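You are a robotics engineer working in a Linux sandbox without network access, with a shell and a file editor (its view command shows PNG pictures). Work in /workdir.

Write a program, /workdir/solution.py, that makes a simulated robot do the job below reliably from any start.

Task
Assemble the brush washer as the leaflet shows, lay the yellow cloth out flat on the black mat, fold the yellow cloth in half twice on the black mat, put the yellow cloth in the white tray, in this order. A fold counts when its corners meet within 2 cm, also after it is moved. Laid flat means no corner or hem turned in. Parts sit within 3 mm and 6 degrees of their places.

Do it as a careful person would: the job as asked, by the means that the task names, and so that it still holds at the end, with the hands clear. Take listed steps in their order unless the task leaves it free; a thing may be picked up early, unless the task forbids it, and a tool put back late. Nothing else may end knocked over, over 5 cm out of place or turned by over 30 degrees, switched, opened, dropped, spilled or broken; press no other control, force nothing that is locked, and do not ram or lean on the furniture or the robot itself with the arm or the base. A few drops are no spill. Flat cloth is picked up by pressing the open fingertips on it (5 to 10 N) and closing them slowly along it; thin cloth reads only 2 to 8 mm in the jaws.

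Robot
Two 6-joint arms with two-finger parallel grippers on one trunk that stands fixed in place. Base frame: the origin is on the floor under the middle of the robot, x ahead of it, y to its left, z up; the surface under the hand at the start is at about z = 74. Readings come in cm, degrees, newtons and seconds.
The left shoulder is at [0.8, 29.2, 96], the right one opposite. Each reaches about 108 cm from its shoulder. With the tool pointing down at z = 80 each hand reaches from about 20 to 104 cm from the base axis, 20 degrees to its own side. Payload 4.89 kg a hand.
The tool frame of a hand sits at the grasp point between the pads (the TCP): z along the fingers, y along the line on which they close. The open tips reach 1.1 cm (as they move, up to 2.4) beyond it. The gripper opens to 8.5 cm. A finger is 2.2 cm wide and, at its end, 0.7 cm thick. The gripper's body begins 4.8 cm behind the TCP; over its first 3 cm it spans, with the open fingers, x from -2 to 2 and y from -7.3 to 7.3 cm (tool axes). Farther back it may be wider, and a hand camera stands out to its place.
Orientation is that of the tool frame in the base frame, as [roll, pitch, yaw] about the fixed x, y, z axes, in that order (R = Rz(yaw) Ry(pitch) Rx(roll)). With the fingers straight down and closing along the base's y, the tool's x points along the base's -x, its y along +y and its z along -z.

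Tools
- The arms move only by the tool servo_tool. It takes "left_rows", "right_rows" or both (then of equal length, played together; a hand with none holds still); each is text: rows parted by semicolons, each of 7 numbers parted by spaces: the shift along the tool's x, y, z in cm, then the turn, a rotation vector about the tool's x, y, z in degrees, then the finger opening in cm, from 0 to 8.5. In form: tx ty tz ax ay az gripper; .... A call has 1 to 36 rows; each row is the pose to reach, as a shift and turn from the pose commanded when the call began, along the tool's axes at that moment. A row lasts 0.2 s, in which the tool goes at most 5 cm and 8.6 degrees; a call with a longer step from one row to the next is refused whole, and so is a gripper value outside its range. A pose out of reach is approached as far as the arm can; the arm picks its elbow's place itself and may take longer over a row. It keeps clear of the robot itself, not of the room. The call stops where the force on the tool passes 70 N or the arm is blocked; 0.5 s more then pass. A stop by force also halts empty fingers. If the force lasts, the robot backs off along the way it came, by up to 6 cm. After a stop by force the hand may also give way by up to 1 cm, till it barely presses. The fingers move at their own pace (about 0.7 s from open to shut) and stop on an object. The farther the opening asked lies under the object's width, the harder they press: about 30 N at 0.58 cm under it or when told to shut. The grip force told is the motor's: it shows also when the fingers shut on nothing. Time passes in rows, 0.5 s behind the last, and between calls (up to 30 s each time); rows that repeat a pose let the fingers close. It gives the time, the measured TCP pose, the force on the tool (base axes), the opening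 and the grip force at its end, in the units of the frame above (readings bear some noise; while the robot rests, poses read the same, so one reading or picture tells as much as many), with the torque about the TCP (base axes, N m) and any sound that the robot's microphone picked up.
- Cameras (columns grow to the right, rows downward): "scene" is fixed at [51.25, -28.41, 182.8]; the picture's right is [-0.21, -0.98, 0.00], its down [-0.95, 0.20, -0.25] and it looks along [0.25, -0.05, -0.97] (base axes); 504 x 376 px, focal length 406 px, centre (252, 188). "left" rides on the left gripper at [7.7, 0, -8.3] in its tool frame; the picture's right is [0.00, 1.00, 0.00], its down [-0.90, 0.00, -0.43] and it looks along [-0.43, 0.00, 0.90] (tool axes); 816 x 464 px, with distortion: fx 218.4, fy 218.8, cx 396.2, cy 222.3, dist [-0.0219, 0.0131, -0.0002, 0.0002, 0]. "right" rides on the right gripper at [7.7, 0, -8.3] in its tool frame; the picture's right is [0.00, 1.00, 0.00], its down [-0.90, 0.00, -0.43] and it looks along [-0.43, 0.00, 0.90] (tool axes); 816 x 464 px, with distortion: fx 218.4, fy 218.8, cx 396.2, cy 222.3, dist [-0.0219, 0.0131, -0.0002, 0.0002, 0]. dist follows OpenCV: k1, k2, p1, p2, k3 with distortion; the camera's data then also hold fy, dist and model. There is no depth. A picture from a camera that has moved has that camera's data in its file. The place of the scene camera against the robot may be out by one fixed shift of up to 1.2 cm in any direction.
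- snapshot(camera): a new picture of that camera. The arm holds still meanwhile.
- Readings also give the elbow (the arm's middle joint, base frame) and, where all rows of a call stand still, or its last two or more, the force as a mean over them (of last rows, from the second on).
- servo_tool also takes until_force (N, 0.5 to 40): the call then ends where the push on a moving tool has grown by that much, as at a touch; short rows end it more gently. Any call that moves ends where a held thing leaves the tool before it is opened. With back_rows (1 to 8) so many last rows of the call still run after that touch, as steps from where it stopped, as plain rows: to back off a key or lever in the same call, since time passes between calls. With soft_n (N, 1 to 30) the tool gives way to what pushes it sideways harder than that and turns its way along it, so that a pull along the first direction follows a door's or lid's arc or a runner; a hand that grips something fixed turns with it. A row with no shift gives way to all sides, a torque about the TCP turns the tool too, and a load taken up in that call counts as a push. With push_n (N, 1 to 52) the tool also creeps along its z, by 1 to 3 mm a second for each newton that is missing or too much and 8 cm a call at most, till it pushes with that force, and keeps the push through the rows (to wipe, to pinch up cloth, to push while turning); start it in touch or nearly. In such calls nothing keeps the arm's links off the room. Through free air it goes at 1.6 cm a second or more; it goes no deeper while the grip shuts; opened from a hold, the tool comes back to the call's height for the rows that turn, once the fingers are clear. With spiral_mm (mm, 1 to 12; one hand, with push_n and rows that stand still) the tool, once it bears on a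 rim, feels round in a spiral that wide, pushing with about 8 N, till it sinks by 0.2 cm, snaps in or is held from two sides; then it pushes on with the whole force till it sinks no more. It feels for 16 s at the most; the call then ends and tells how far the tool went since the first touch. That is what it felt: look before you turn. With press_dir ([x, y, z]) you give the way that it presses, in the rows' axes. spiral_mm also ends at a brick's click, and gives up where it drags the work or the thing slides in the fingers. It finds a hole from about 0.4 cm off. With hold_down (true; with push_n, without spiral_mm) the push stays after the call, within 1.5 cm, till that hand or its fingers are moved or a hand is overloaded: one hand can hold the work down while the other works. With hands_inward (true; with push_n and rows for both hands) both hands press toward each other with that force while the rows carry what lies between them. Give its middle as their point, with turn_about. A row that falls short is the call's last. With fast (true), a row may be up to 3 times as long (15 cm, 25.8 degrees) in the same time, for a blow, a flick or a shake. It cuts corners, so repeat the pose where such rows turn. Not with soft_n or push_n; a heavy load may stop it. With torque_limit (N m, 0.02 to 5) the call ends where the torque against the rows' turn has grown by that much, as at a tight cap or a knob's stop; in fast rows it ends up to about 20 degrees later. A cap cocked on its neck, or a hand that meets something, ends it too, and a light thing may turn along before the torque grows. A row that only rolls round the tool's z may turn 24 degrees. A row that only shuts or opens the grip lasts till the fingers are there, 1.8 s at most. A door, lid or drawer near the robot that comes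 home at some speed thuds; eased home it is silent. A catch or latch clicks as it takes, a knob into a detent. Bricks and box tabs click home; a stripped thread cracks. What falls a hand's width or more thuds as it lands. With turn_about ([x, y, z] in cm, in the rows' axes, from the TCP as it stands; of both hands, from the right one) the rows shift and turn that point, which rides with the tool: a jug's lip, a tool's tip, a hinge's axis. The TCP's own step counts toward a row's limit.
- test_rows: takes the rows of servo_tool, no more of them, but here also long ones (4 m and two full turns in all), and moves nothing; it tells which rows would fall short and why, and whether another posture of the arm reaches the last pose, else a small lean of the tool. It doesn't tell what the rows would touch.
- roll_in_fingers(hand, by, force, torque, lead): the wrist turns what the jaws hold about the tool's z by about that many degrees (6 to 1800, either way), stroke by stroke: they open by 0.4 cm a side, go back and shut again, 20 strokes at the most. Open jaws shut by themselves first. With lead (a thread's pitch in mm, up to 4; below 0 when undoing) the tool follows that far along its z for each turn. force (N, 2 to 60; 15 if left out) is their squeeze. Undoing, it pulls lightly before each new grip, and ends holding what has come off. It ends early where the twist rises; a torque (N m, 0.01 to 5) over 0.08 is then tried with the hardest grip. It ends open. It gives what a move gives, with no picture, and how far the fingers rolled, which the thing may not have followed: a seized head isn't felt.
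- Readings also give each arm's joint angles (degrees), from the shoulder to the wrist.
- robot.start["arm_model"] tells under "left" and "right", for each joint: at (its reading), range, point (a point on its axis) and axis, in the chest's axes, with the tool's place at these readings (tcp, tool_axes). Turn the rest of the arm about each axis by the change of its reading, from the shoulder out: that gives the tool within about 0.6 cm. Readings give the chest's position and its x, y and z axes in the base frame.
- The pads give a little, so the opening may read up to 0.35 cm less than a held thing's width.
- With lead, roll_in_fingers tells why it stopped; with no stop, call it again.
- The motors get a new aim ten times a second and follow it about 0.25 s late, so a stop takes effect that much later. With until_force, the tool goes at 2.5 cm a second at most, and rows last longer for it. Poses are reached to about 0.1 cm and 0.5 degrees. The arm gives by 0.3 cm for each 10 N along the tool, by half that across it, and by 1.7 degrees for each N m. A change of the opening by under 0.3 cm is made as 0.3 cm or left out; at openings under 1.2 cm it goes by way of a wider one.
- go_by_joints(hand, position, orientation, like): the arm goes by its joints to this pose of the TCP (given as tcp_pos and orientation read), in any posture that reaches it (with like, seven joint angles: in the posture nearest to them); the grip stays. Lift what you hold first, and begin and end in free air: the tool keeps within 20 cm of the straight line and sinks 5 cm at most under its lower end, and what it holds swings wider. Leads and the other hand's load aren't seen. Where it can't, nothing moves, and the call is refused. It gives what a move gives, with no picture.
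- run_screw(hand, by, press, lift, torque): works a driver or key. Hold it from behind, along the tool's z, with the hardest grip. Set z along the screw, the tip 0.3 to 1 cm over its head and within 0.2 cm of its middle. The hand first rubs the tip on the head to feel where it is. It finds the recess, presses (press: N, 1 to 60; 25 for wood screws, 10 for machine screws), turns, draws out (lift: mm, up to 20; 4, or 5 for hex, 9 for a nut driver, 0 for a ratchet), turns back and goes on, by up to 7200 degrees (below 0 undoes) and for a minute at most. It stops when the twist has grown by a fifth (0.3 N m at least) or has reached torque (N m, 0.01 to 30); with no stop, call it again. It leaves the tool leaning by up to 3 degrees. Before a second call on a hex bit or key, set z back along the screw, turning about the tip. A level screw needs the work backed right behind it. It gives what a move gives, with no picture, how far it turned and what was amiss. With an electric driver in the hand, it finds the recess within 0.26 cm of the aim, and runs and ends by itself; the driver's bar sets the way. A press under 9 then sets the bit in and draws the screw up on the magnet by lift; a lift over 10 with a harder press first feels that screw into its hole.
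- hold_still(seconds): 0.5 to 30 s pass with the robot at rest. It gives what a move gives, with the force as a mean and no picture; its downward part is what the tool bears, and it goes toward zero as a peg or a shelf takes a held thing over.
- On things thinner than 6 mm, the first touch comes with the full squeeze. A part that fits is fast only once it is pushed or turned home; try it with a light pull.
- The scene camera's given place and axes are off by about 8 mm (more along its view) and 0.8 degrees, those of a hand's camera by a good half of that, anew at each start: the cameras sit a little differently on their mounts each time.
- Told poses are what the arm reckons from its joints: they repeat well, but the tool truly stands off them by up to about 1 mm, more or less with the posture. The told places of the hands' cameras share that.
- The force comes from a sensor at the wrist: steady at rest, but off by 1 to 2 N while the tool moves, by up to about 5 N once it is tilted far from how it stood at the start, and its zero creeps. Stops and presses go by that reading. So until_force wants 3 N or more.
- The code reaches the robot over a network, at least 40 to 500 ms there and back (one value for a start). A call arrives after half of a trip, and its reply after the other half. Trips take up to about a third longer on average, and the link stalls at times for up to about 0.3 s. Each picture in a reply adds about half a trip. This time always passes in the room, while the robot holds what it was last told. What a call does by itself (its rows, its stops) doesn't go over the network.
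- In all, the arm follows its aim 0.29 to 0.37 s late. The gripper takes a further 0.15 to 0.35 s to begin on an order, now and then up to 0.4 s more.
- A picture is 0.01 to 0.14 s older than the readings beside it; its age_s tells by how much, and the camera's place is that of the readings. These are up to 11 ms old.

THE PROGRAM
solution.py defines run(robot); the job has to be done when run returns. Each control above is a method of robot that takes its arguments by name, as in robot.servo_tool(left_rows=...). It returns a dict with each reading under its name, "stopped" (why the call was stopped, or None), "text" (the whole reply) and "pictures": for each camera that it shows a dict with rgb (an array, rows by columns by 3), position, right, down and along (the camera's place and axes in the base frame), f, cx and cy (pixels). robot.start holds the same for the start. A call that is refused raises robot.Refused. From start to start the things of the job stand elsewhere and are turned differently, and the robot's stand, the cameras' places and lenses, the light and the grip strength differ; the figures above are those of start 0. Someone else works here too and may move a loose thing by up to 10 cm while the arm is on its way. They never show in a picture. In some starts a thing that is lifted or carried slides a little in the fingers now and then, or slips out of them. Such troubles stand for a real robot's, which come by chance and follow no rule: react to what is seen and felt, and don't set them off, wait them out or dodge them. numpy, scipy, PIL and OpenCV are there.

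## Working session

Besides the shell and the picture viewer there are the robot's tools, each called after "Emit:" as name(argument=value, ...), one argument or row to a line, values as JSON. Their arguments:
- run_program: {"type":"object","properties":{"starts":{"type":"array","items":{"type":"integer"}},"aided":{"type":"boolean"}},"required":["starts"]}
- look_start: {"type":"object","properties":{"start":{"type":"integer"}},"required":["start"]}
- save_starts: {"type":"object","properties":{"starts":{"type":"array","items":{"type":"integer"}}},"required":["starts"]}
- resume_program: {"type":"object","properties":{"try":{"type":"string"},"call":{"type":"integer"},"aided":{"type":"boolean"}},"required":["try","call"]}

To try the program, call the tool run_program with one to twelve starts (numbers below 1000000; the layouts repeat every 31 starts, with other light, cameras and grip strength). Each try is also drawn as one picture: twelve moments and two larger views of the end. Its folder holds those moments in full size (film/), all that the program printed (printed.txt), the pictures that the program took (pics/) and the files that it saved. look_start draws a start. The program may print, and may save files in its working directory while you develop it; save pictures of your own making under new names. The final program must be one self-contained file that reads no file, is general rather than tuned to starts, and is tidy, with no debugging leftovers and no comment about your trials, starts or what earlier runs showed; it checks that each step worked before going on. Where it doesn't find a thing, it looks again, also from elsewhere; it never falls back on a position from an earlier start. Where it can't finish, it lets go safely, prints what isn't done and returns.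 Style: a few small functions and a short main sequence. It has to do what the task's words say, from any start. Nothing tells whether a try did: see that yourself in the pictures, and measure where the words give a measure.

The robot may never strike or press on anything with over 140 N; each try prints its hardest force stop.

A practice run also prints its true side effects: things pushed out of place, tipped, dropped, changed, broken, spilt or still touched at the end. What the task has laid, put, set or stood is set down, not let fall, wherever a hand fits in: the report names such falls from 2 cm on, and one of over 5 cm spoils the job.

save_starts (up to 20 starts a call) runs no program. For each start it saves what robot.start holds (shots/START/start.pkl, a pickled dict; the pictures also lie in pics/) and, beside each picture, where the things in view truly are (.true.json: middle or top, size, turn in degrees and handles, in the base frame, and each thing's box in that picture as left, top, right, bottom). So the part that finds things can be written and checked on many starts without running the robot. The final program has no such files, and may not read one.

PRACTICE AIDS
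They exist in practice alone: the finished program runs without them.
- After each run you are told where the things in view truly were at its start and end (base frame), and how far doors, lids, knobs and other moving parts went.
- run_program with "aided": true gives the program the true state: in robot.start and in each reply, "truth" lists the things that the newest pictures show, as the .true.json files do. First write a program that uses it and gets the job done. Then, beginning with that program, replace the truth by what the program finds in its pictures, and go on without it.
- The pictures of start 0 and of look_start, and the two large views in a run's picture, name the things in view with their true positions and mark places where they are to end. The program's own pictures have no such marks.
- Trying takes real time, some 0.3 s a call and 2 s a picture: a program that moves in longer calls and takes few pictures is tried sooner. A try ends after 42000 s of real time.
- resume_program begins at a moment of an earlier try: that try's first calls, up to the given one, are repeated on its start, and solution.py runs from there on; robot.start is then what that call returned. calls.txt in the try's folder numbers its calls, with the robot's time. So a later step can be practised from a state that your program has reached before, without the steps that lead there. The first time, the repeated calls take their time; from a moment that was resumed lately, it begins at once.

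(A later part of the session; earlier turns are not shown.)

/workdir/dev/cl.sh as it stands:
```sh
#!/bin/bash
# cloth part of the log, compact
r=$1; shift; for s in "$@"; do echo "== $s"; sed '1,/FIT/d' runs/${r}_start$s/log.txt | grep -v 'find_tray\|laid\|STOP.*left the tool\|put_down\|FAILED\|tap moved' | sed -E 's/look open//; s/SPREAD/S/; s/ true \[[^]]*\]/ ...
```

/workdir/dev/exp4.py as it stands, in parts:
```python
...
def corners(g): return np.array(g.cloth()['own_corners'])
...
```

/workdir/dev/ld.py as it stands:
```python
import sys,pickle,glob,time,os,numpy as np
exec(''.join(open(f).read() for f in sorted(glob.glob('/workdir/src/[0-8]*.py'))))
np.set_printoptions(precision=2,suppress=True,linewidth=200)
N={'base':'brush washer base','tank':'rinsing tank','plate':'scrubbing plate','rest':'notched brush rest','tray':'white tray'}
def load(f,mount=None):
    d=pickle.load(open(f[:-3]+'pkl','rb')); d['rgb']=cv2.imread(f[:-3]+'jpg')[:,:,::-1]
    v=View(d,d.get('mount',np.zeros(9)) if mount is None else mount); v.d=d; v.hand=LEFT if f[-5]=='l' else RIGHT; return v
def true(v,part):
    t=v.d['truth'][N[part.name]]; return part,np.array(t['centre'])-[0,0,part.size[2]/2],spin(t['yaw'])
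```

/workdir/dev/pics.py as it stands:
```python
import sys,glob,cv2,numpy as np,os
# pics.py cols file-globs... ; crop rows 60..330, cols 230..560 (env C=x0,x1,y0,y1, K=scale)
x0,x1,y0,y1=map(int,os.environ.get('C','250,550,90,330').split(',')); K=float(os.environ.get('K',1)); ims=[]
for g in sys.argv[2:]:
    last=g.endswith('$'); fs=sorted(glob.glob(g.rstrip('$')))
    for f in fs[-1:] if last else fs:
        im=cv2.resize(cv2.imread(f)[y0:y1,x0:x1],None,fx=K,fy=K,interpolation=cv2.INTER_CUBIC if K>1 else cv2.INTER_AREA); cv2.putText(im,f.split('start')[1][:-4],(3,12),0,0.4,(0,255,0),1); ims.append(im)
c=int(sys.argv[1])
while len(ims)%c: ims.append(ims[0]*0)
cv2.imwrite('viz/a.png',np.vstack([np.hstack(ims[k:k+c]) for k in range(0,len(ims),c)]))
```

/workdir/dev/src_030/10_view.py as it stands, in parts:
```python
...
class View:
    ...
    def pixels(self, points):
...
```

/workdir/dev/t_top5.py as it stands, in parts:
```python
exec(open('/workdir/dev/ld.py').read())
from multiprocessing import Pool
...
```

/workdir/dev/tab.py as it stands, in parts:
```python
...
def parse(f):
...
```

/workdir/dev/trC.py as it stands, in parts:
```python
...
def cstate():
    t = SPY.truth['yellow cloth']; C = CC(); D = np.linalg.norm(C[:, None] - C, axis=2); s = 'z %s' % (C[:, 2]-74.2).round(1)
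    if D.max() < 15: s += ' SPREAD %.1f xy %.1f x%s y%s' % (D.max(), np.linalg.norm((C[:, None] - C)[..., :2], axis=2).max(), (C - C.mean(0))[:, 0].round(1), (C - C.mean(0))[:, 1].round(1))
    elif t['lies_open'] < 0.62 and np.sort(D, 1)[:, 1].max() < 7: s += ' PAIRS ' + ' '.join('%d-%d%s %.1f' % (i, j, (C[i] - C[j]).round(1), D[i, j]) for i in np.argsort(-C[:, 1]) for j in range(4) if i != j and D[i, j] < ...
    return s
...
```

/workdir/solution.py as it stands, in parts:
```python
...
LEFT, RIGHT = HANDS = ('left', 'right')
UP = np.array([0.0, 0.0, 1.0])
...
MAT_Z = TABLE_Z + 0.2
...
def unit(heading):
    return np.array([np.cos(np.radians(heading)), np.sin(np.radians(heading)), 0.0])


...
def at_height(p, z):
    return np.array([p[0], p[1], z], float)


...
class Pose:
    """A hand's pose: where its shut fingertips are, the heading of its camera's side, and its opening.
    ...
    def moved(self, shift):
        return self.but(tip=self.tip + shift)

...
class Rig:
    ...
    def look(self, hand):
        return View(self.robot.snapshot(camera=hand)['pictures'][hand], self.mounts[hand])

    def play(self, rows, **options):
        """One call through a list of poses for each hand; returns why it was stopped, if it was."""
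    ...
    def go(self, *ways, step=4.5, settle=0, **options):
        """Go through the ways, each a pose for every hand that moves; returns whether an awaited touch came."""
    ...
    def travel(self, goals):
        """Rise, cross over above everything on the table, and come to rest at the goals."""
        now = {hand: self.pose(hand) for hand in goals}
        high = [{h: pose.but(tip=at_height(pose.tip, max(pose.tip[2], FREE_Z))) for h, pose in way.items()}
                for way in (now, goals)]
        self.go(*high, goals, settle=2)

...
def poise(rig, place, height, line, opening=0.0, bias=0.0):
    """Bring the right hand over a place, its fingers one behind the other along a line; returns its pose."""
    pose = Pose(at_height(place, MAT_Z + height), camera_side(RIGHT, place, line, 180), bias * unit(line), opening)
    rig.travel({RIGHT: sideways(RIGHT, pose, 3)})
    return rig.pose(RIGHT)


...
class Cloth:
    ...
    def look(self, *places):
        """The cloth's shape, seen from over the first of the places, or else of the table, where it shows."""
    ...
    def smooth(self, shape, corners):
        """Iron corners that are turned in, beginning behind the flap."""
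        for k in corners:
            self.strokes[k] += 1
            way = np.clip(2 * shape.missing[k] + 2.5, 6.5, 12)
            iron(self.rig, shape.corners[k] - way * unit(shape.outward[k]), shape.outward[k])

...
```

```bash
cd /workdir; dev/cl.sh 030 25 5 22 7; python3 dev/plan.py 2>&1 | tail -1; cat dev/plan.py
```

```text
== 25
#92 0.31 0.32 z [0.1 0.1 0.1 0.2]|~P r w0.21 c3[0.2 -0.1 0.1]|~fetch 
#106 0.41 0.42 z [0.4 0.4 0.1 0.5]|~P l w0.24 c3[0.3 -0.2 1.2]|~P r w0.24 c2[4.9 1.7 0.2]|~spread 
#137 0.95 0.98 [29.7 27.6 28.9 30.2] miss [0.4 0.2 -1.5 2.1] z [0.2 0.9 2.2 1.1] [0 1 2 3]|~iron 
#146 0.96 0.99 [29.7 27.6 28.9 30.3] miss [0.5 0.2 -1.6 1.1] z [0.2 0.9 2.1 0.2] [0 1 2 3]|~P l w0.17 c0[0.4 0.1 0.5] 
 r w0.24 c3[0.4 -0. -0.]|~spread 
#167 0.98 1.02 [29.7 29.6 29.3 29.6] miss [0.2 0.1 2.2 -0.1] z [1. 0.4 0.1 2.1] [1 2 3 0]|~iron 
#174 0.99 1.02 [29.9 29.8 29.3 29.5] miss [0.2 0.2 2.3 -0.2] z [0.9 0.4 0.1 2.] [1 2 3 0]|~iron 
#181 1.00 1.03 [30. 29.9 29.5 29.8] miss [0.4 0.2 2.5 -0.2] z [1. 0.4 0.1 1.2] [1 2 3 0]|~P l w0.21 c1[-0.1 0.1 2.] 
 r w0.17 c0[-0. 0. 1.3]|~spread 
#202 0.93 0.97 [29.9 25.4 29.3 30.8] miss [0.2 1.7 -1.8 0.7] z [0.4 0.2 1.1 1.] [2 3 0 1]|~iron |~iron 
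#214 0.93 0.98 [30.1 25.1 29.5 31.] miss [0.3 1.6 -2. 1.] z [0.4 0.1 1.1 0.6] [2 3 0 1]|~iron 
#221 0.94 0.97 [29.9 25. 29.7 31.] miss [0.3 1.2 -1.9 1.] z [0.4 0.1 1.1 0.6] [2 3 0 1]|~P l w0.24 c2[0.3 0.1 0.3] 
 r w0.17 c1[0.5 0.1 1.7]|~spread 
#240 0.99 1.03 [29.9 29.9 29.9 29.7] miss [1. 0.5 -0. 0.4] z [0.1 0.9 1.5 0.8] [3 0 1 2]|~iron 
#247 1.00 1.04 [29.9 29.9 30. 29.6] miss [0.9 0.5 0. 0.5] z [0.1 0.9 1.5 0.8] [3 0 1 2]|~P l w0.21 
 r w0.24 
#267 0.49 0.52 [30.3 14.8 29.7 15.1] z [0.9 0.1 0.5 0.5] |~P r w0.45 
(2.1/3.3)(2.8/3.9)(3.2/4.5)#287 ridge w0.49 slack 6.2
#295 0.26 0.26 [15.2 14.9 15.1 15.1] z [2.2 0.8 0.7 0.7] S 1.7 xy 1.1 x[-0. -0.4 -0.2 0.7] y[-0.2 0.2 -0.1 0.]
#301 0.26 0.26 [15.5 15.1 15. 14.2] z [2.6 0.8 0.7 0.7] S 2.0 xy 0.7 x[-0.1 -0.1 0.1 0.2] y[-0.4 0.3 -0. 0.1]|~pat 
CAPPED|
== 5
#206 0.32 0.33 z [0.2 0.1 0.1 0.1]|~P r w0.26 c3[0.2 -0. -0.]|~fetch 
#223 0.42 0.42 z [0.1 3. 0.1 0.1]|~P l w0.19 c3[-0.9 -0.1 0.1]|~P r w0.26 c2[5.6 0.8 -0.]|~spread 
#257 0.94 0.97 [29.3 27.8 28.8 30.7] miss [0.2 0.4 0.9 2.7] z [0.1 1. 0.5 1.2] [0 1 2 3]|~iron |~iron 
#271 0.96 1.00 [29.4 27.9 30. 30.2] miss [0.2 0.2 0.7 1.] z [0.1 1. 0.1 1.9] [0 1 2 3]|~P l w0.00 c0[-0.1 2.2 -1.5] 
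 r w0.26 c3[0.2 0.1 1.8]|~P l w0.03 c0[0.3 3.2 -1.6]|~P l w0.16 c0[1. 0.1 1.5]|~spread 
#314 0.98 1.02 [30. 29.6 29.3 29.6] miss [0.4 0.2 1.2 -0.4] z [1. 0.2 1.4 1.7] [1 2 3 0]|~iron 
#321 0.98 1.02 [29.9 29.7 29.4 29.4] miss [0.4 0.3 1.7 -0.5] z [1. 0.1 0.3 1.5] [1 2 3 0]|~iron 
#328 0.99 1.02 [29.9 29.8 29.5 29.4] miss [0.4 0.3 1.7 -0.5] z [1. 0.1 0.3 1.5] [1 2 3 0]|~P l w0.29 c1[-0.4 0.1 1.5] 
 r w0.19 c0[0.2 0. 1.4]|~spread 
#348 0.99 1.03 [29.7 29.8 29.6 29.8] miss [0.2 1.1 -0.1 0.1] z [0.3 2.1 0.8 1.] [2 3 0 1]|~iron 
#355 1.00 1.03 [29.7 29.8 29.6 29.9] miss [0.3 0.4 0. 0.1] z [0.3 1.3 0.8 1.] [2 3 0 1]|~P l w0.29 
 r w0.29 
CAPPED|
== 22
#82 0.29 0.30 z [0.1 0.1 0.1 0.3]|~P r w0.25 c3[0.2 -0. 0.9]|~fetch 
#97 0.41 0.41 z [0.1 3.4 0.1 0.6]|~P l w0.25 c3[1.1 -0. 1.7]|~P r w0.25 c2[1. -0.1 1.2]|~spread 
#126 0.95 0.97 [29.5 28.2 28.4 30.3] miss [0.1 0.6 1.6 1.7] z [0.7 1. 2.6 1.1] [0 1 2 3]|~iron |~iron |~iron 
#145 0.97 1.00 [29.5 28.6 28.6 30.2] miss [0.1 0.4 -1. 0.9] z [0.7 1. 0.8 0.2] [0 1 2 3]|~P l w0.25 
 r w0.25 
#164 0.52 0.52 [31.1 15.1 29.1 14.6] z [1.5 1.2 0.7 1.] 
The fold is not neat; the cloth is opened again.|~P r w0.20 c1[5.5 -1.4 1.7]|~fetch 
#181 0.58 0.59 z [0.8 0.9 0.8 1.]|~P r w0.20 c2[3.3 -1.7 4.4]|~fetch 
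#196 0.48 0.48 z [0.8 1.1 0.6 1.]|~P l w0.28 c3[-0.1 -1. 0.5] c0[-5.7 0.3 0.4] 
 r w0.08 c2[2.4 -3.8 -1.]|~P r w0.25 c2[0.5 -0.5 -1.2]|~spread peel
#224 0.89 0.91 [29.6 26. 28.6 29.1] miss [0.2 0.1 1.9 3.6] z [0.6 0.6 3.6 1.7] [0 1 2 3]|~iron |~iron 
#238 0.98 1.01 [29.6 29. 29.5 29.8] miss [0.1 -0.1 0.1 1.1] z [0.6 0.6 0.3 0.5] [0 1 2 3]|~P l w0.28 
 r w0.25 
CAPPED|
== 7
#125 0.30 0.30 z [0.1 0.1 0.1 0.3]|~P r w0.24 c3[0.2 0.1 0.7]|~fetch 
#139 0.42 0.42 z [0.1 2.4 0.1 0.8]|~P l w0.29 c3[0.4 -0.1 0.9]|~P r w0.15 c2[0.1 0.1 -0.1]|~spread 
#168 1.00 1.01 [29.3 29.7 29.6 29.7] miss [0.4 0.3 0.1 1.7] z [0.1 1.1 0.6 1.2] [0 1 2 3]|~iron 
#175 1.00 1.01 [29.5 29.6 29.5 29.6] miss [0.3 0.5 -0. 0.9] z [0.1 1.1 0.6 0.3] [0 1 2 3]|~P l w0.24 
 r w0.29 
#194 0.51 0.52 [30.2 15. 29.3 14.8] z [1.4 1.2 0.1 0.9] |~P r w0.29 
Trying again: the fingers did not catch every layer
#209 0.48 0.48 [30.3 14.6 26.1 14.7] z [1.4 1.2 0.1 0.9] |~P r w0.35 
Trying again: the fingers did not catch both hems in one crease
#238 0.45 0.45 [25.3 15. 26.5 14.7] z [1.4 1.2 0.1 0.9] 
The fold is not neat; the cloth is opened again.|~P l w0.33 c3[0.4 -0.1 -0.4] c0[0.3 -0.8 -0.9]|~P r w0.29 c1[-0.8 0.6 -1.] c2[-0.1 5.2 -1.5]|~spread peel
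#266 0.96 0.98 [29.9 29.3 28.9 29.4] miss [1. 0.5 3.6 1.2] z [1.1 0.1 0.9 2.8] [3 2 1 0]|~iron |~iron |~iron 
#283 1.00 1.02 [29.5 29.6 29.6 29.7] miss [0.3 0.3 0.9 -0.2] z [0.9 0.1 0.9 1.5] [3 2 1 0]|~P l w0.29 
 r w0.29 
#301 0.51 0.51 [30.1 14.7 29.3 14.7] z [0.2 0.4 0.5 1.] |~P r w0.35 
(2.6/2.9)(3.1/3.6)#320 ridge w0.44 slack 6.1
#328 0.26 0.26 [15.1 14.8 14.6 14.6] z [0.5 1.3 1.5 0.1] S 2.1 xy 1.6 x[-0.1 -0.4 -0.5 1.] y[-0. -0.3 -0. 0.4]
#334 0.26 0.25 [15.4 15.1 14.5 14.2] z [0.5 0.7 0.8 0.1] S 1.0 xy 0.9 x[-0.2 -0.2 -0. 0.5] y[-0. -0.2 -0. 0.3]|~pat 
CAPPED|
IndexError: list index out of range
# plan.py cols run_start:call ... ; top views (x up, y left) of the looks at these calls
import sys,glob,pickle,cv2,numpy as np
exec(''.join(open('/workdir/src/'+f).read() for f in ('00_head.py','10_view.py')))
ims=[]
for a in sys.argv[2:]:
    r,cs=a.split(':'); r=r.replace('_','_start'); D={}
    for f in sorted(glob.glob('runs/%s/*look_r.pkl'%r)): d=pickle.load(open(f,'rb')); D[d['call']]=(f,d)
    for c in cs.split(','):
        f,d=D[min(D,key=lambda k:abs(k-int(c)))]; d['rgb']=cv2.imread(f[:-3]+'jpg')[:,:,::-1]; m=np.array([83.8 if r.endswith('t23') else 78.8,-37.7 if int(r[9:]) in (14,19,22,30) else -32.7,0])
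        P=Plan(m[:2]+(-24,-18),m[:2]+(18,24),74.3,0.14); im=np.ascontiguousarray(P.draw(View(d,d['mount']))[0][::-1,::-1,::-1].clip(0,255).astype(np.uint8))
        for k,p in enumerate(d['cloth']['own_corners']):
            i,j=(np.array(p[:2])-P.low)/P.cell; cv2.circle(im,(int(im.shape[1]-j),int(im.shape[0]-i)),2,(0,0,255),-1)
        cv2.putText(im,'%s #%s'%(r[9:],d['call']),(3,12),0,0.4,(0,255,0),1); ims.append(im[:300,:300])
c=int(sys.argv[1])
while len(ims)%c: ims.append(ims[0]*0)
cv2.imwrite('viz/a.png',np.vstack([np.hstack(ims[k:k+c]) for k in range(0,len(ims),c)]))
```

```bash
cd /workdir; python3 dev/plan.py 5 030_25:92,106,137,146,167,181,202,221,240,247 030_5:206,223,257,271,314,328,348,355 030_22:126,145,164 030_7:194,209,238,283
```

```text
(no output)
```

View /workdir/viz/a.png

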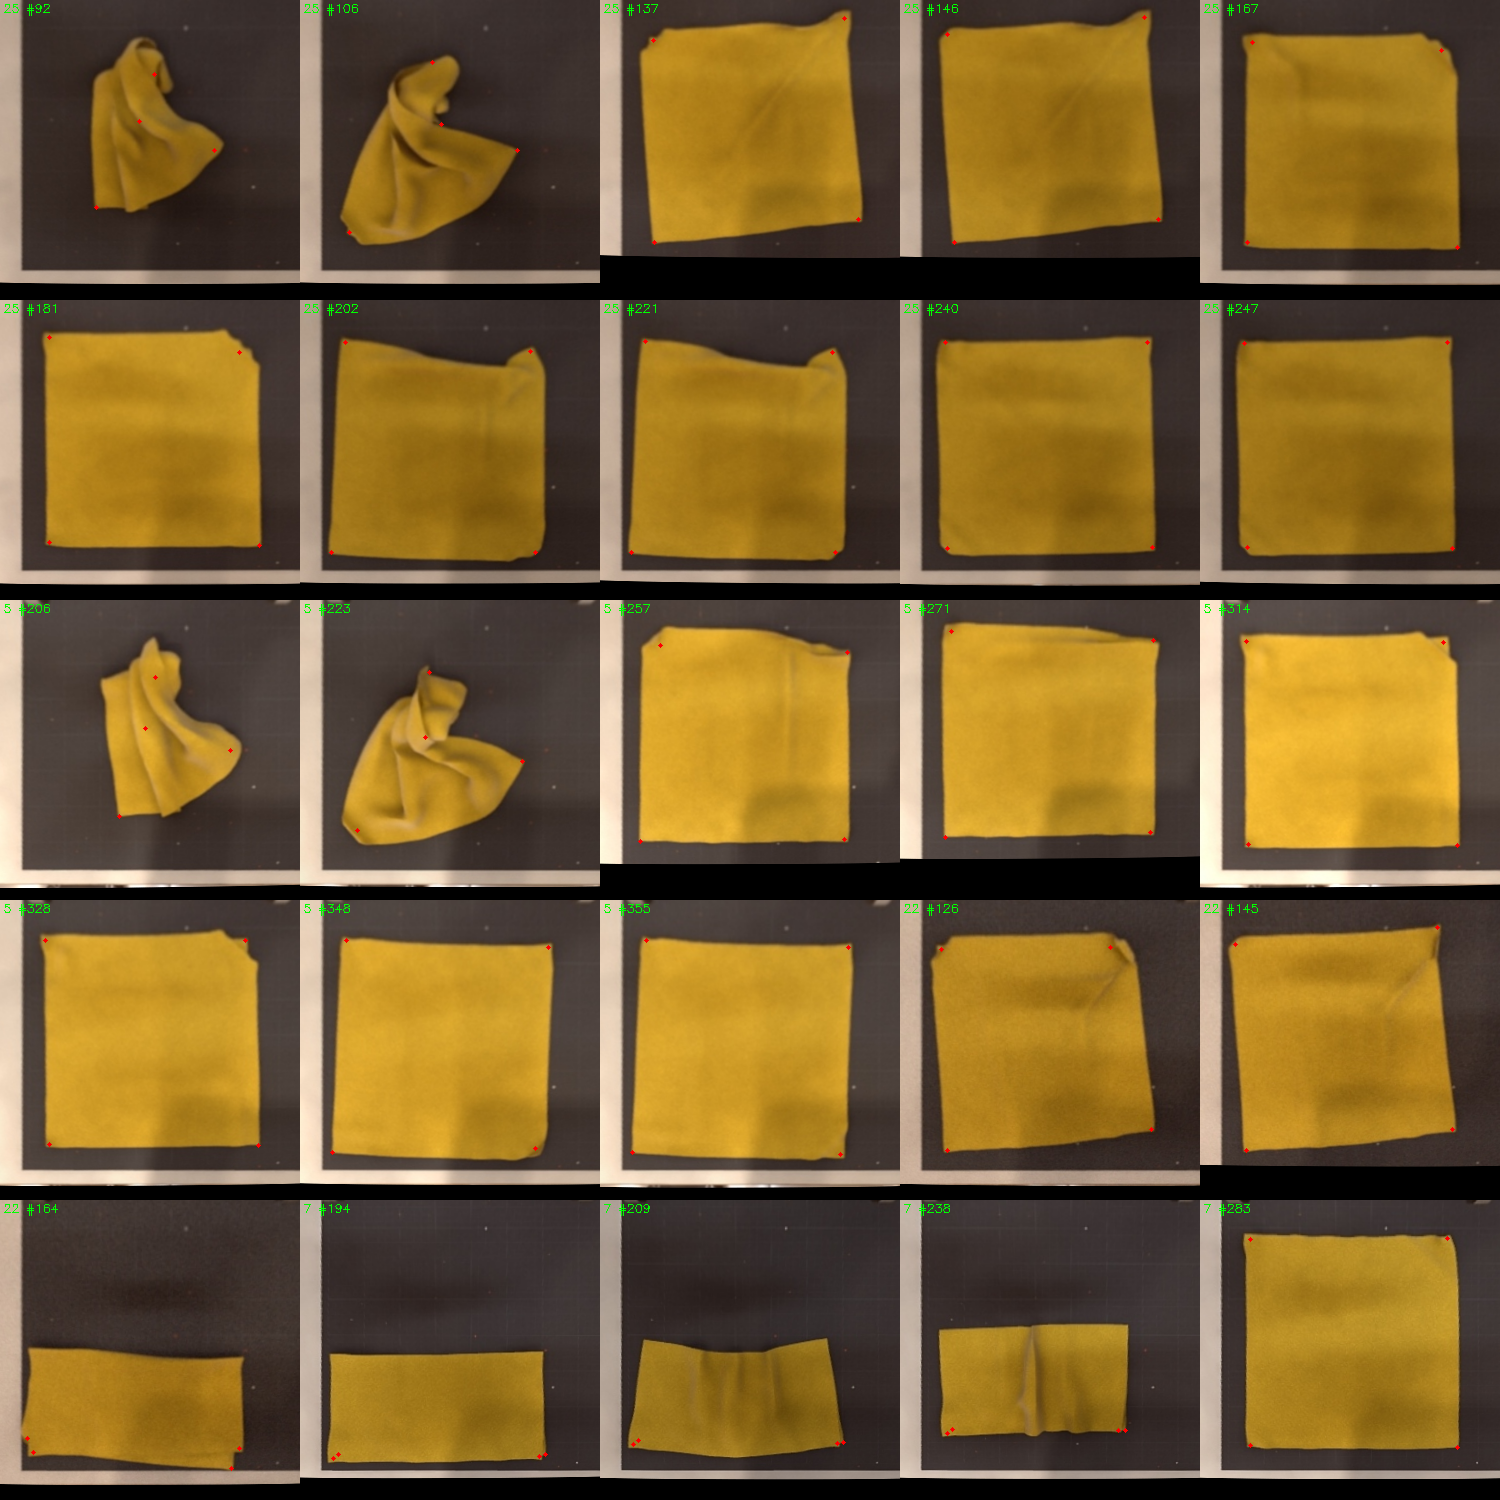

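```bash
cd /workdir; cat > /tmp/z.py <<'E'
exec(open('dev/ld.py').read())
ims=[]
for s in (0,1,8,19,21,23,30,7):
    R='runs/030_start%d/'%s; fs=sorted(glob.glob(R+'*.jpg'))
    L=[f for f in fs if 'look_r' in f and pickle.load(open(f[:-3]+'pkl','rb'))['cloth']['lies_open']>0.9]
    k=fs.index(L[0]); j=k
    while fs[j+1] in L: j+=1
    for f in (fs[k],fs[j],fs[j+1]):
        v=load(f); c=np.array(v.d['cloth']['own_corners'][3]); u,w=v.pixels(c); h=int(4.5*218/np.linalg.norm(v.eye-c))
        im=cv2.resize(cv2.getRectSubPix(v.rgb[:,:,::-1].copy(),(2*h,2*h),(float(u),float(w))),(240,240),interpolation=cv2.INTER_CUBIC); im=np.clip(im*1.2,0,255).astype(np.uint8)
        cv2.circle(im,(120,120),2,(0,0,255),-1); cv2.putText(im,f[14:-4]+' z%.1f'%(c[2]-74.2),(2,12),0,0.45,(0,255,0)); ims.append(im)
cv2.imwrite('viz/a.png',np.vstack([np.hstack(ims[k:k+6]) for k in range(0,len(ims),6)]))
E
python3 /tmp/z.py
```

```text
(no output)
```

View /workdir/viz/a.png

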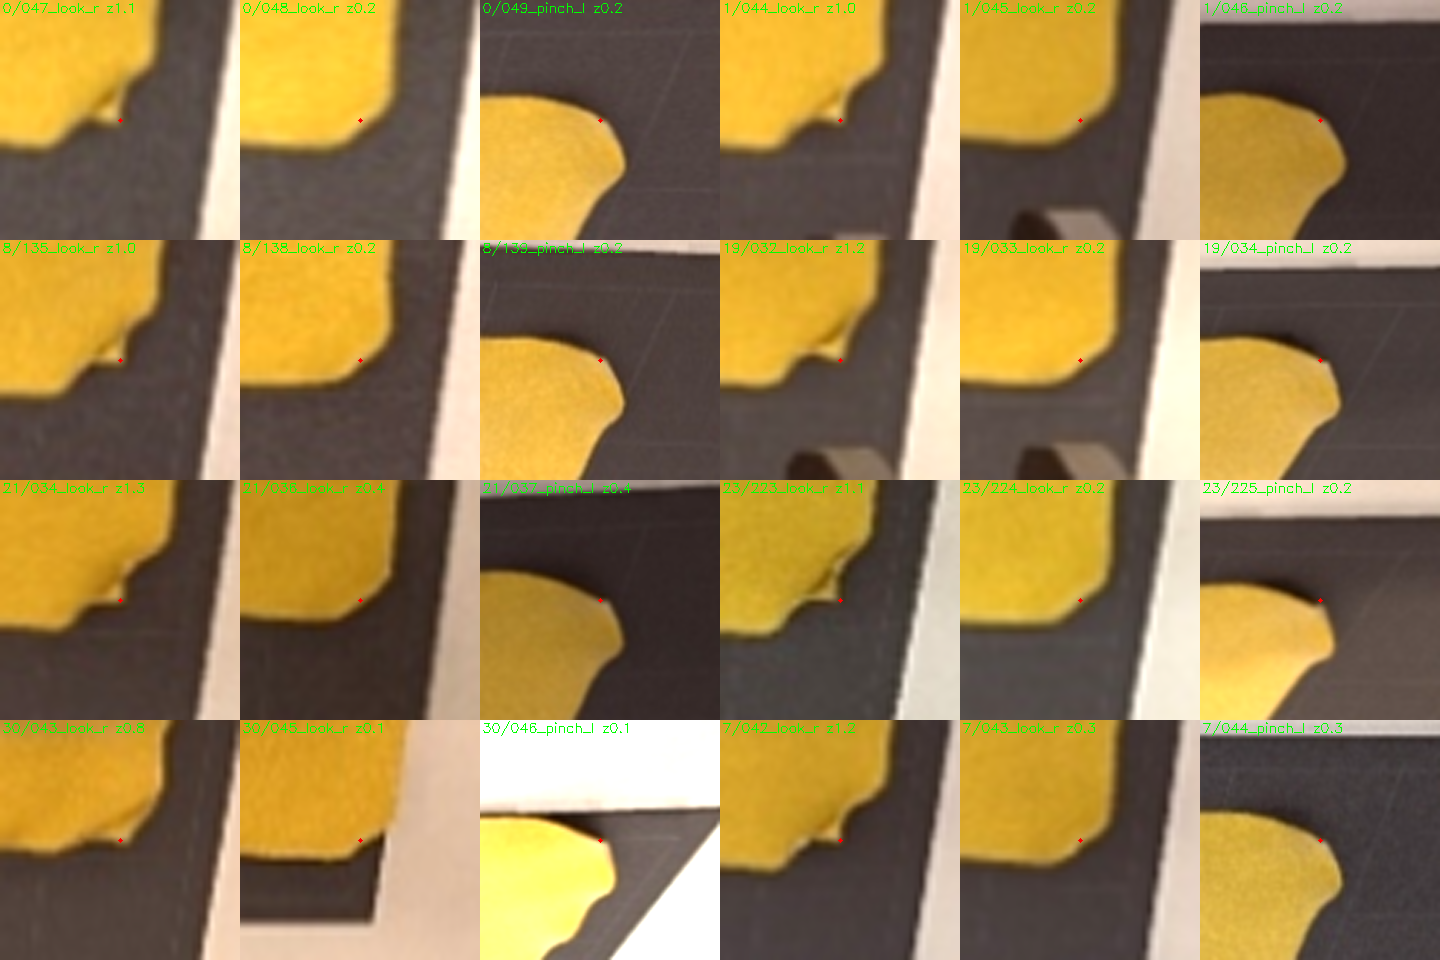

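```bash
cd /workdir; grep -n -A14 "^def pat\|def smooth" runs/029_start25/solution.py | cut -c1-170 | head -60; for f in runs/029_start*/log.txt; do grep -B3 -A1 " pat" $f | grep -B3 -A1 " pat" | grep "true\| pat" | sed -E 's/look open//; s/sides \[[^]]*\]//' | grep -v SPREAD | cut -c1-150 | tr '\n' '|' | grep true | sed "s,^,$f ,; s/|/\n   /g"; done
```

```text
1012:def pat(rig, place, outward, draw=0.0):
1013-    """Press the cloth down; drawing it inward then unrolls a corner that is turned under."""
1014-    pose = poise(rig, place, 2.8, outward)
1015-    rig.play({RIGHT: [pose] * 12 + [pose.moved(-way * unit(outward)) for way in np.linspace(0, draw, 8)]}, push_n=5)
1016-    rig.go({RIGHT: rig.pose(RIGHT).moved(4 * UP)}, step=1)
1017-
1018-
1019-def tap(rig, point, outward, depth):
1020-    """Push the shut fingers along the mat against an edge, so that the layers that stand out slide in."""
1021-    pose = poise(rig, point + 2.2 * unit(outward), 0.6, outward)
1022-    rig.go({RIGHT: pose.moved(-1.2 * UP)}, step=0.15, until_force=3)
1023-    pose = rig.pose(RIGHT).moved(0.1 * UP)
1024-    rig.go(*({RIGHT: pose.moved(-way * unit(outward))} for way in (0, 1.5 + depth, 1.5 + depth, 0)), step=0.4)
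1025-
1026-
--
1144:    def smooth(self, shape, corners):
1145-        """Iron corners that are turned in; one that stays so may be turned under, and is drawn out."""
1146-        for k in corners:
1147-            inward, missing = -unit(shape.outward[k]), shape.missing[k]
1148-            self.strokes[k] += 1
1149-            if self.strokes[k] % 2:
1150-                iron(self.rig, shape.corners[k] + np.clip(2 * missing + 2.5, 6.5, 12) * inward, shape.outward[k])
1151-            else:
1152-                pat(self.rig, shape.corners[k] + (missing + 0.8) * inward, shape.outward[k], missing + 0.5)
1153-
1154-    def put_down(self):
1155-        """Draw whatever the hands still hold onto the mat and let go."""
1156-        rig = self.rig
1157-        holding = [hand for hand in HANDS if rig.opening[hand] == 0 and rig.width(hand) > SOME_CLOTH - 0.03]
1158-        for hand in set(HANDS) - set(holding) if holding else ():
runs/029_start25/log.txt #89 t185  0.99 share 1.02  miss [0.1 0.2 1.6 0.2] true [ 0.4 -0.   1.8  1.4] z [1.  0.2 0.4 1.8] [1 2 3 0]
   #96 t200  0.98 share 1.02  miss [0.1 0.1 1.9 0.1] true [ 0.5 -0.2  1.8  1.1] z [0.9 0.2 0.1 1.3] [1 2 3 0]
   #99 t210 pat 
   #101 t213  0.97 share 1.01  miss [0.1 0.2 2.4 0.1] true [ 0.5 -0.1  2.4  1.1] z [0.9 0.2 0.1 1.3] [1 2 3 0]
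   #108 t228  0.97 share 1.01  miss [0.1 0.2 2.1 0.2] true [ 0.5 -0.1  2.1  1.2] z [0.9 0.2 0.1 1.3] [1 2 3 0]
   #111 t238 pat 
   #113 t241  0.97 share 1.01  miss [0.2 0.1 2.6 0.1] true [ 0.6 -0.1  2.6  1.1] z [0.9 0.2 0.1 1.3] [1 2 3 0]
   
```

```bash
cd /workdir; cat dev/res.sh; ls dev; for s in 13 6 24; do sed -n 1,12p runs/029_start$s/log.txt | cut -c1-170; done; cat dev/ids.py.txt | cut -c1-200
```

```text
#!/bin/bash
# res.sh body.py : build a resume program; MOUNTS by start id taken from the given runs
python3 - "$@" <<'P'
import sys,glob,pickle,numpy as np
M={}
for r in sys.argv[2:]:
    s=int(r.split('start')[1]); m={}
    for h in('left','right'): m[h]=pickle.load(open(sorted(glob.glob('runs/%s/*_%s.pkl'%(r,h[0])))[-1],'rb'))['mount'].round(4).tolist()
    d=[pickle.load(open(f,'rb')) for f in sorted(glob.glob('runs/%s/*.pkl'%r))]
    M[s]=(m,[x['readings'][h+'_tcp_pos'] for x in d for h in ['right']])
src=''.join(open(f).read() for f in sorted(glob.glob('src/[0-6]*.py'))+['dev/spy.py','dev/trC.py'])
src+='''
MOUNTS = %r
def resumed(robot):
    global SPY; SPY = Spy(robot); rig = Rig(SPY); p = np.array(robot.start['right_tcp_pos'])
    s = min(MOUNTS, key=lambda s: np.linalg.norm(np.array(MOUNTS[s][1]) - p, axis=1).min()); print('start', s)
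    for h in HANDS:
        rig.mounts[h][:] = MOUNTS[s][0][h]
        if rig.width(h) < 1.1: rig.opening[h] = 0
    return s, rig, Cloth(rig, np.array([83.8 if s == 23 else 78.8, -37.7 if s in (14, 19, 22, 30) else -32.7, 0]))
''' % M
open('solution.py','w').write(src+open(sys.argv[1]).read())
P
all.sh
brief.py
build.sh
cam.py
cl.sh
crop.py
data6.py
dims.py
env.py
exp1.py
exp2.py
exp3.py
exp4.py
expA.py
expB.py
expC.py
expD.py
expE.py
expF.py
expG.py
expH.py
expI.py
f2.sh
heaps.py
ids.py
ids.py.txt
ids.txt
kin.py
ld.py
lg.sh
looks.py
mock.py
mock2.py
mock3.py
mont.py
motion0.py
pics.py
plan.py
r1.py
r2.py
r3.py
r4.py
r5.py
r6.py
r7.py
res.sh
sheet.py
spy.py
src_011
src_012
src_016
src_017
src_023
src_028
src_029
src_030
sub.py
t_cal.py
t_cand.py
t_parts.py
t_plate.py
t_right.py
t_top.py
t_top2.py
t_top3.py
t_top4.py
t_top5.py
tab.py
trA.py
trC.py
SLACK 3.6 0.9 (4.4, {'push_n': 5})
#24 t58 look open 0.33 share 0.33 z [0.1 0.1 0.1 0.1]
#32 t72 pinch_once r w0.25 c3[-0.1  0.1  0.1] (0.08:0.4)
#37 t80 fetch 
#39 t83 look open 0.42 share 0.41 z [0.1 0.1 0.1 0.7]
#50 t101 pinch_once l w0.25 c3[0.3 0.  1.3] (0.15:1.0) | r w0.15 c2[0.2 0.  0.2] (0.15:-0.1)
#58 t125 spread 
#60 t130 look open 1.00 share 1.01 sides [29.3 29.4 29.6 29.7] miss [-0.   0.4  0.2  1.5] true [-0.1  0.6 -0.   2.1] z [0.1 1.1 0.4 1. ] [0 1 2 3]
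#65 t142 iron 
#67 t146 look open 1.00 share 1.01 sides [29.5 29.4 29.5 29.8] miss [0.2 0.3 0.2 0.8] true [0.1 0.6 0.  1. ] z [0.1 1.1 0.4 0.2] [0 1 2 3]
#75 t165 pinch_once l w0.28  (0.00:-0.2) | r w0.28  (0.00:-0.1)
#85 t184 look open 0.49 share 0.52 sides [29.6 15.1 29.6 14.8] z [1.5 1.2 0.1 0.9] PAIRS 0-3[-0.8  0.6  0.6] 1.2 1-2[0.1 0.8 1.1] 1.4
SLACK 3.6 1.6 (4.4, {})
#24 t57 look open 0.36 share 0.36 z [0.1 0.1 0.1 0.3]
#32 t76 pinch_once r w0.23 c2[-0.3 -0.   0. ] (0.17:-0.4)
#42 t95 pinch_once l w0.23 c3[0.1 0.1 0.6] (0.05:0.4)
#49 t117 spread 
#51 t121 look open 0.98 share 1.01 sides [29.2 29.7 29.6 30. ] miss [0.2 0.3 0.3 1.6] true [0.3 0.3 1.1 2.3] z [0.1 0.9 2.  1.1] [0 1 2 3]
#56 t133 iron 
#58 t136 look open 0.99 share 1.02 sides [29.2 29.5 29.8 30. ] miss [0.2 0.3 0.3 0.9] true [0.1 0.3 1.1 1.5] z [0.1 1.  2.  0.2] [0 1 2 3]
#68 t159 pinch_once l w0.29  (0.01:0.2) | r w0.29  (-0.01:-0.1)
#78 t178 look open 0.50 share 0.51 sides [30.  14.8 29.  15. ] z [1.4 0.9 0.1 0.9] PAIRS 0-3[-0.8  0.5  0.5] 1.1 1-2[-0.1  0.5  0.8] 0.9
#86 t197 pinch_once r w0.49  (-0.12:0.1)
(1.4/2.6)(1.8/3.1)(2.5/3.7)(3.0/4.3)(3.5/4.8)(4.0/5.4)#104 ridge w0.41 slack 6.5
SLACK 3.6 0.9 (4.4, {})
#24 t55 look open 0.33 share 0.35 z [0.4 0.1 0.1 0.2]
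#32 t68 pinch_once r w0.20 c3[ 0.1 -0.1 -0. ] (0.05:0.3)
#37 t75 fetch 
#39 t78 look open 0.45 share 0.45 z [0.6 0.1 0.1 0.6]
#48 t92 pinch_once l w0.23 c3[ 0.1 -0.2  0.8] (0.09:0.4) | r w0.16 c2[ 0.2 -0.1 -0.2] (0.05:0.2)
#56 t112 spread 
#58 t117 look open 1.00 share 1.02 sides [29.3 29.6 30.  29.7] miss [ 0.2  0.4 -0.   1.7] true [0.1 0.3 0.6 2.5] z [0.1 0.8 1.3 1. ] [0 1 2 3]
#63 t129 iron 
#65 t132 look open 1.00 share 1.03 sides [29.4 29.5 30.  29.8] miss [0.3 0.3 0.1 0.8] true [0.2 0.4 0.6 1.4] z [0.1 0.9 1.3 0.2] [0 1 2 3]
#73 t146 pinch_once l w0.20  (0.00:-0.2) | r w0.23  (0.00:0.0)
#83 t163 look open 0.50 share 0.52 sides [30.1 15.  29.6 14.8] z [1.4 1.  0.1 0.9] PAIRS 0-3[-1.2  0.9  0.5] 1.6 1-2[-0.3  0.6  0.9] 1.1
IDS = {(55.55, -46.67): 0, (54.51, -36.67): 1, (50.33, -39.41): 2, (47.46, -45.64): 3, (56.71, -42.7): 4, (50.77, -34.02): 5, (55.85, -49.9): 6, (51.98, -31.47): 7, (46.14, -41.3): 8, (45.78, -39.68):
def sid(robot): return min(IDS.items(), key=lambda k: np.hypot(*(np.array(k[0])-robot.start['right_tcp_pos'][:2])))[1]
STARTS = [2, 3, 4, 6, 10, 13, 14, 20, 21, 24, 25, 30]
```

```bash
cd /workdir; cp -r src dev/src_031a; cat > dev/r8.py <<'E'
def side(rig, corner, outward):
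    old, SPY.tag = SPY.tag, 'side'
    h = outward + 90
    rig.travel({RIGHT: Pose(at_height(corner, MAT_Z + 3) - 2 * unit(outward), h, -33 * unit(h), 8.5)}); rig.look(RIGHT); SPY.tag = old
def roll(rig, corner, outward, start=1.3, draw=1.2, back=1.0):
    pose = poise(rig, corner - start * unit(outward), 2.4, outward)
    rig.go({RIGHT: pose.moved(-0.8 * UP)}, {RIGHT: pose.moved(-2.0 * UP - draw * unit(outward))}, step=0.2)
    now = rig.pose(RIGHT)
    rig.play({RIGHT: [now] * 4 + [now.moved(way * unit(outward)) for way in np.linspace(0, back, 5)]}, push_n=5)
    rig.go({RIGHT: rig.pose(RIGHT).moved(4 * UP)}, step=1)
def run(robot):
    s, rig, c = resumed(robot)
    shape = c.look(); side(rig, shape.corners[3], shape.outward[3])
    c.smooth(shape, [3]); shape = c.look(); side(rig, shape.corners[3], shape.outward[3])
    roll(rig, shape.corners[3], shape.outward[3]); side(rig, shape.corners[3], shape.outward[3]); shape = c.look()
    side(rig, shape.corners[1], shape.outward[1] + 180 * 0)
E
dev/res.sh dev/r8.py 029_start24; python3 -c "
import ast;ast.parse(open('solution.py').read())"; tail -22 solution.py | head -8 | cut -c1-200; sed -n 55,58p runs/029_start24/calls.txt
```

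```text
    global SPY; SPY = Spy(robot); rig = Rig(SPY); p = np.array(robot.start['right_tcp_pos'])
    s = min(MOUNTS, key=lambda s: np.linalg.norm(np.array(MOUNTS[s][1]) - p, axis=1).min()); print('start', s)
    for h in HANDS:
        rig.mounts[h][:] = MOUNTS[s][0][h]
        if rig.width(h) < 1.1: rig.opening[h] = 0
    return s, rig, Cloth(rig, np.array([83.8 if s == 23 else 78.8, -37.7 if s in (14, 19, 22, 30) else -32.7, 0]))
def side(rig, corner, outward):
    old, SPY.tag = SPY.tag, 'side'
55 110.6 s servo_tool
56 112.1 s servo_tool
57 117.3 s servo_tool
58 117.4 s snapshot
```

Emit:
resume_program(
  try="029_start24",
  call=56,
  aided=true,
)

```text
start 24: the program ran to its end; ended at 162 s after 23 calls; force stops 0; side effects: none; picture: runs/031_start24/film.png
truly, at the start (base frame, cm): brush washer base middle [62.8, -8.1, 75.1], turned -179.0 degrees; rinsing tank middle [79.1, -2.5, 76.2], turned -82.0 degrees; scrubbing plate middle [69.9, 11.1, 76.9], turned 108.0 degrees; notched brush rest middle [69.4, 0.4, 76.0], turned 97.0 degrees; yellow cloth middle [79.3, -35.6, 76.0], its own corners [[78.9, -32.8, 74.6], [84.4, -36.6, 74.3], [73.1, -44.7, 74.3], [66.3, -28.5, 74.4]], 33% lying open; black mat top [78.8, -32.7, 74.2], turned -90.0 degrees; white tray top [81.8, -70.2, 74.4], turned -83.0 degrees; white tray middle [81.8, -70.2, 75.0], turned -83.0 degrees
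truly, at the end (base frame, cm): brush washer base middle [62.8, -8.1, 75.1], turned -179.0 degrees; rinsing tank middle [79.1, -2.5, 76.2], turned -82.0 degrees; scrubbing plate middle [69.9, 11.1, 76.9], turned 108.0 degrees; notched brush rest middle [69.4, 0.4, 76.0], turned 97.0 degrees; yellow cloth middle [77.0, -27.9, 74.3], its own corners [[62.9, -12.5, 74.3], [62.1, -41.7, 75.1], [90.9, -42.5, 75.5], [92.3, -14.3, 74.7]], 100% lying open; black mat top [78.8, -32.7, 74.2], turned -90.0 degrees; white tray top [81.8, -70.2, 74.4], turned -83.0 degrees; white tray middle [81.8, -70.2, 75.0], turned -83.0 degrees
```

```bash
cd /workdir; cut -c1-170 runs/031_start24/log.txt; C=280,520,120,320 K=2.8 python3 dev/pics.py 2 runs/031_start24/*side*.jpg
```

```text
start 24
#2 t117 look open 1.00 share 1.02 sides [29.3 29.7 29.9 29.8] miss [ 0.2  0.3 -0.   1.8] true [0.1 0.4 0.6 2.5] z [0.1 0.8 1.3 1. ] [0 1 2 3]
#9 t132 iron 
#11 t135 look open 1.00 share 1.02 sides [29.4 29.5 29.9 29.8] miss [ 0.3  0.3 -0.   0.8] true [0.2 0.4 0.6 1.4] z [0.1 0.9 1.3 0.2] [0 1 2 3]
#21 t156 look open 1.00 share 1.03 sides [29.6 29.4 29.9 29.8] miss [0.2 0.4 0.  0.4] true [0.2 0.4 0.6 0.9] z [0.1 0.9 1.3 0.5] [0 1 2 3]
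```

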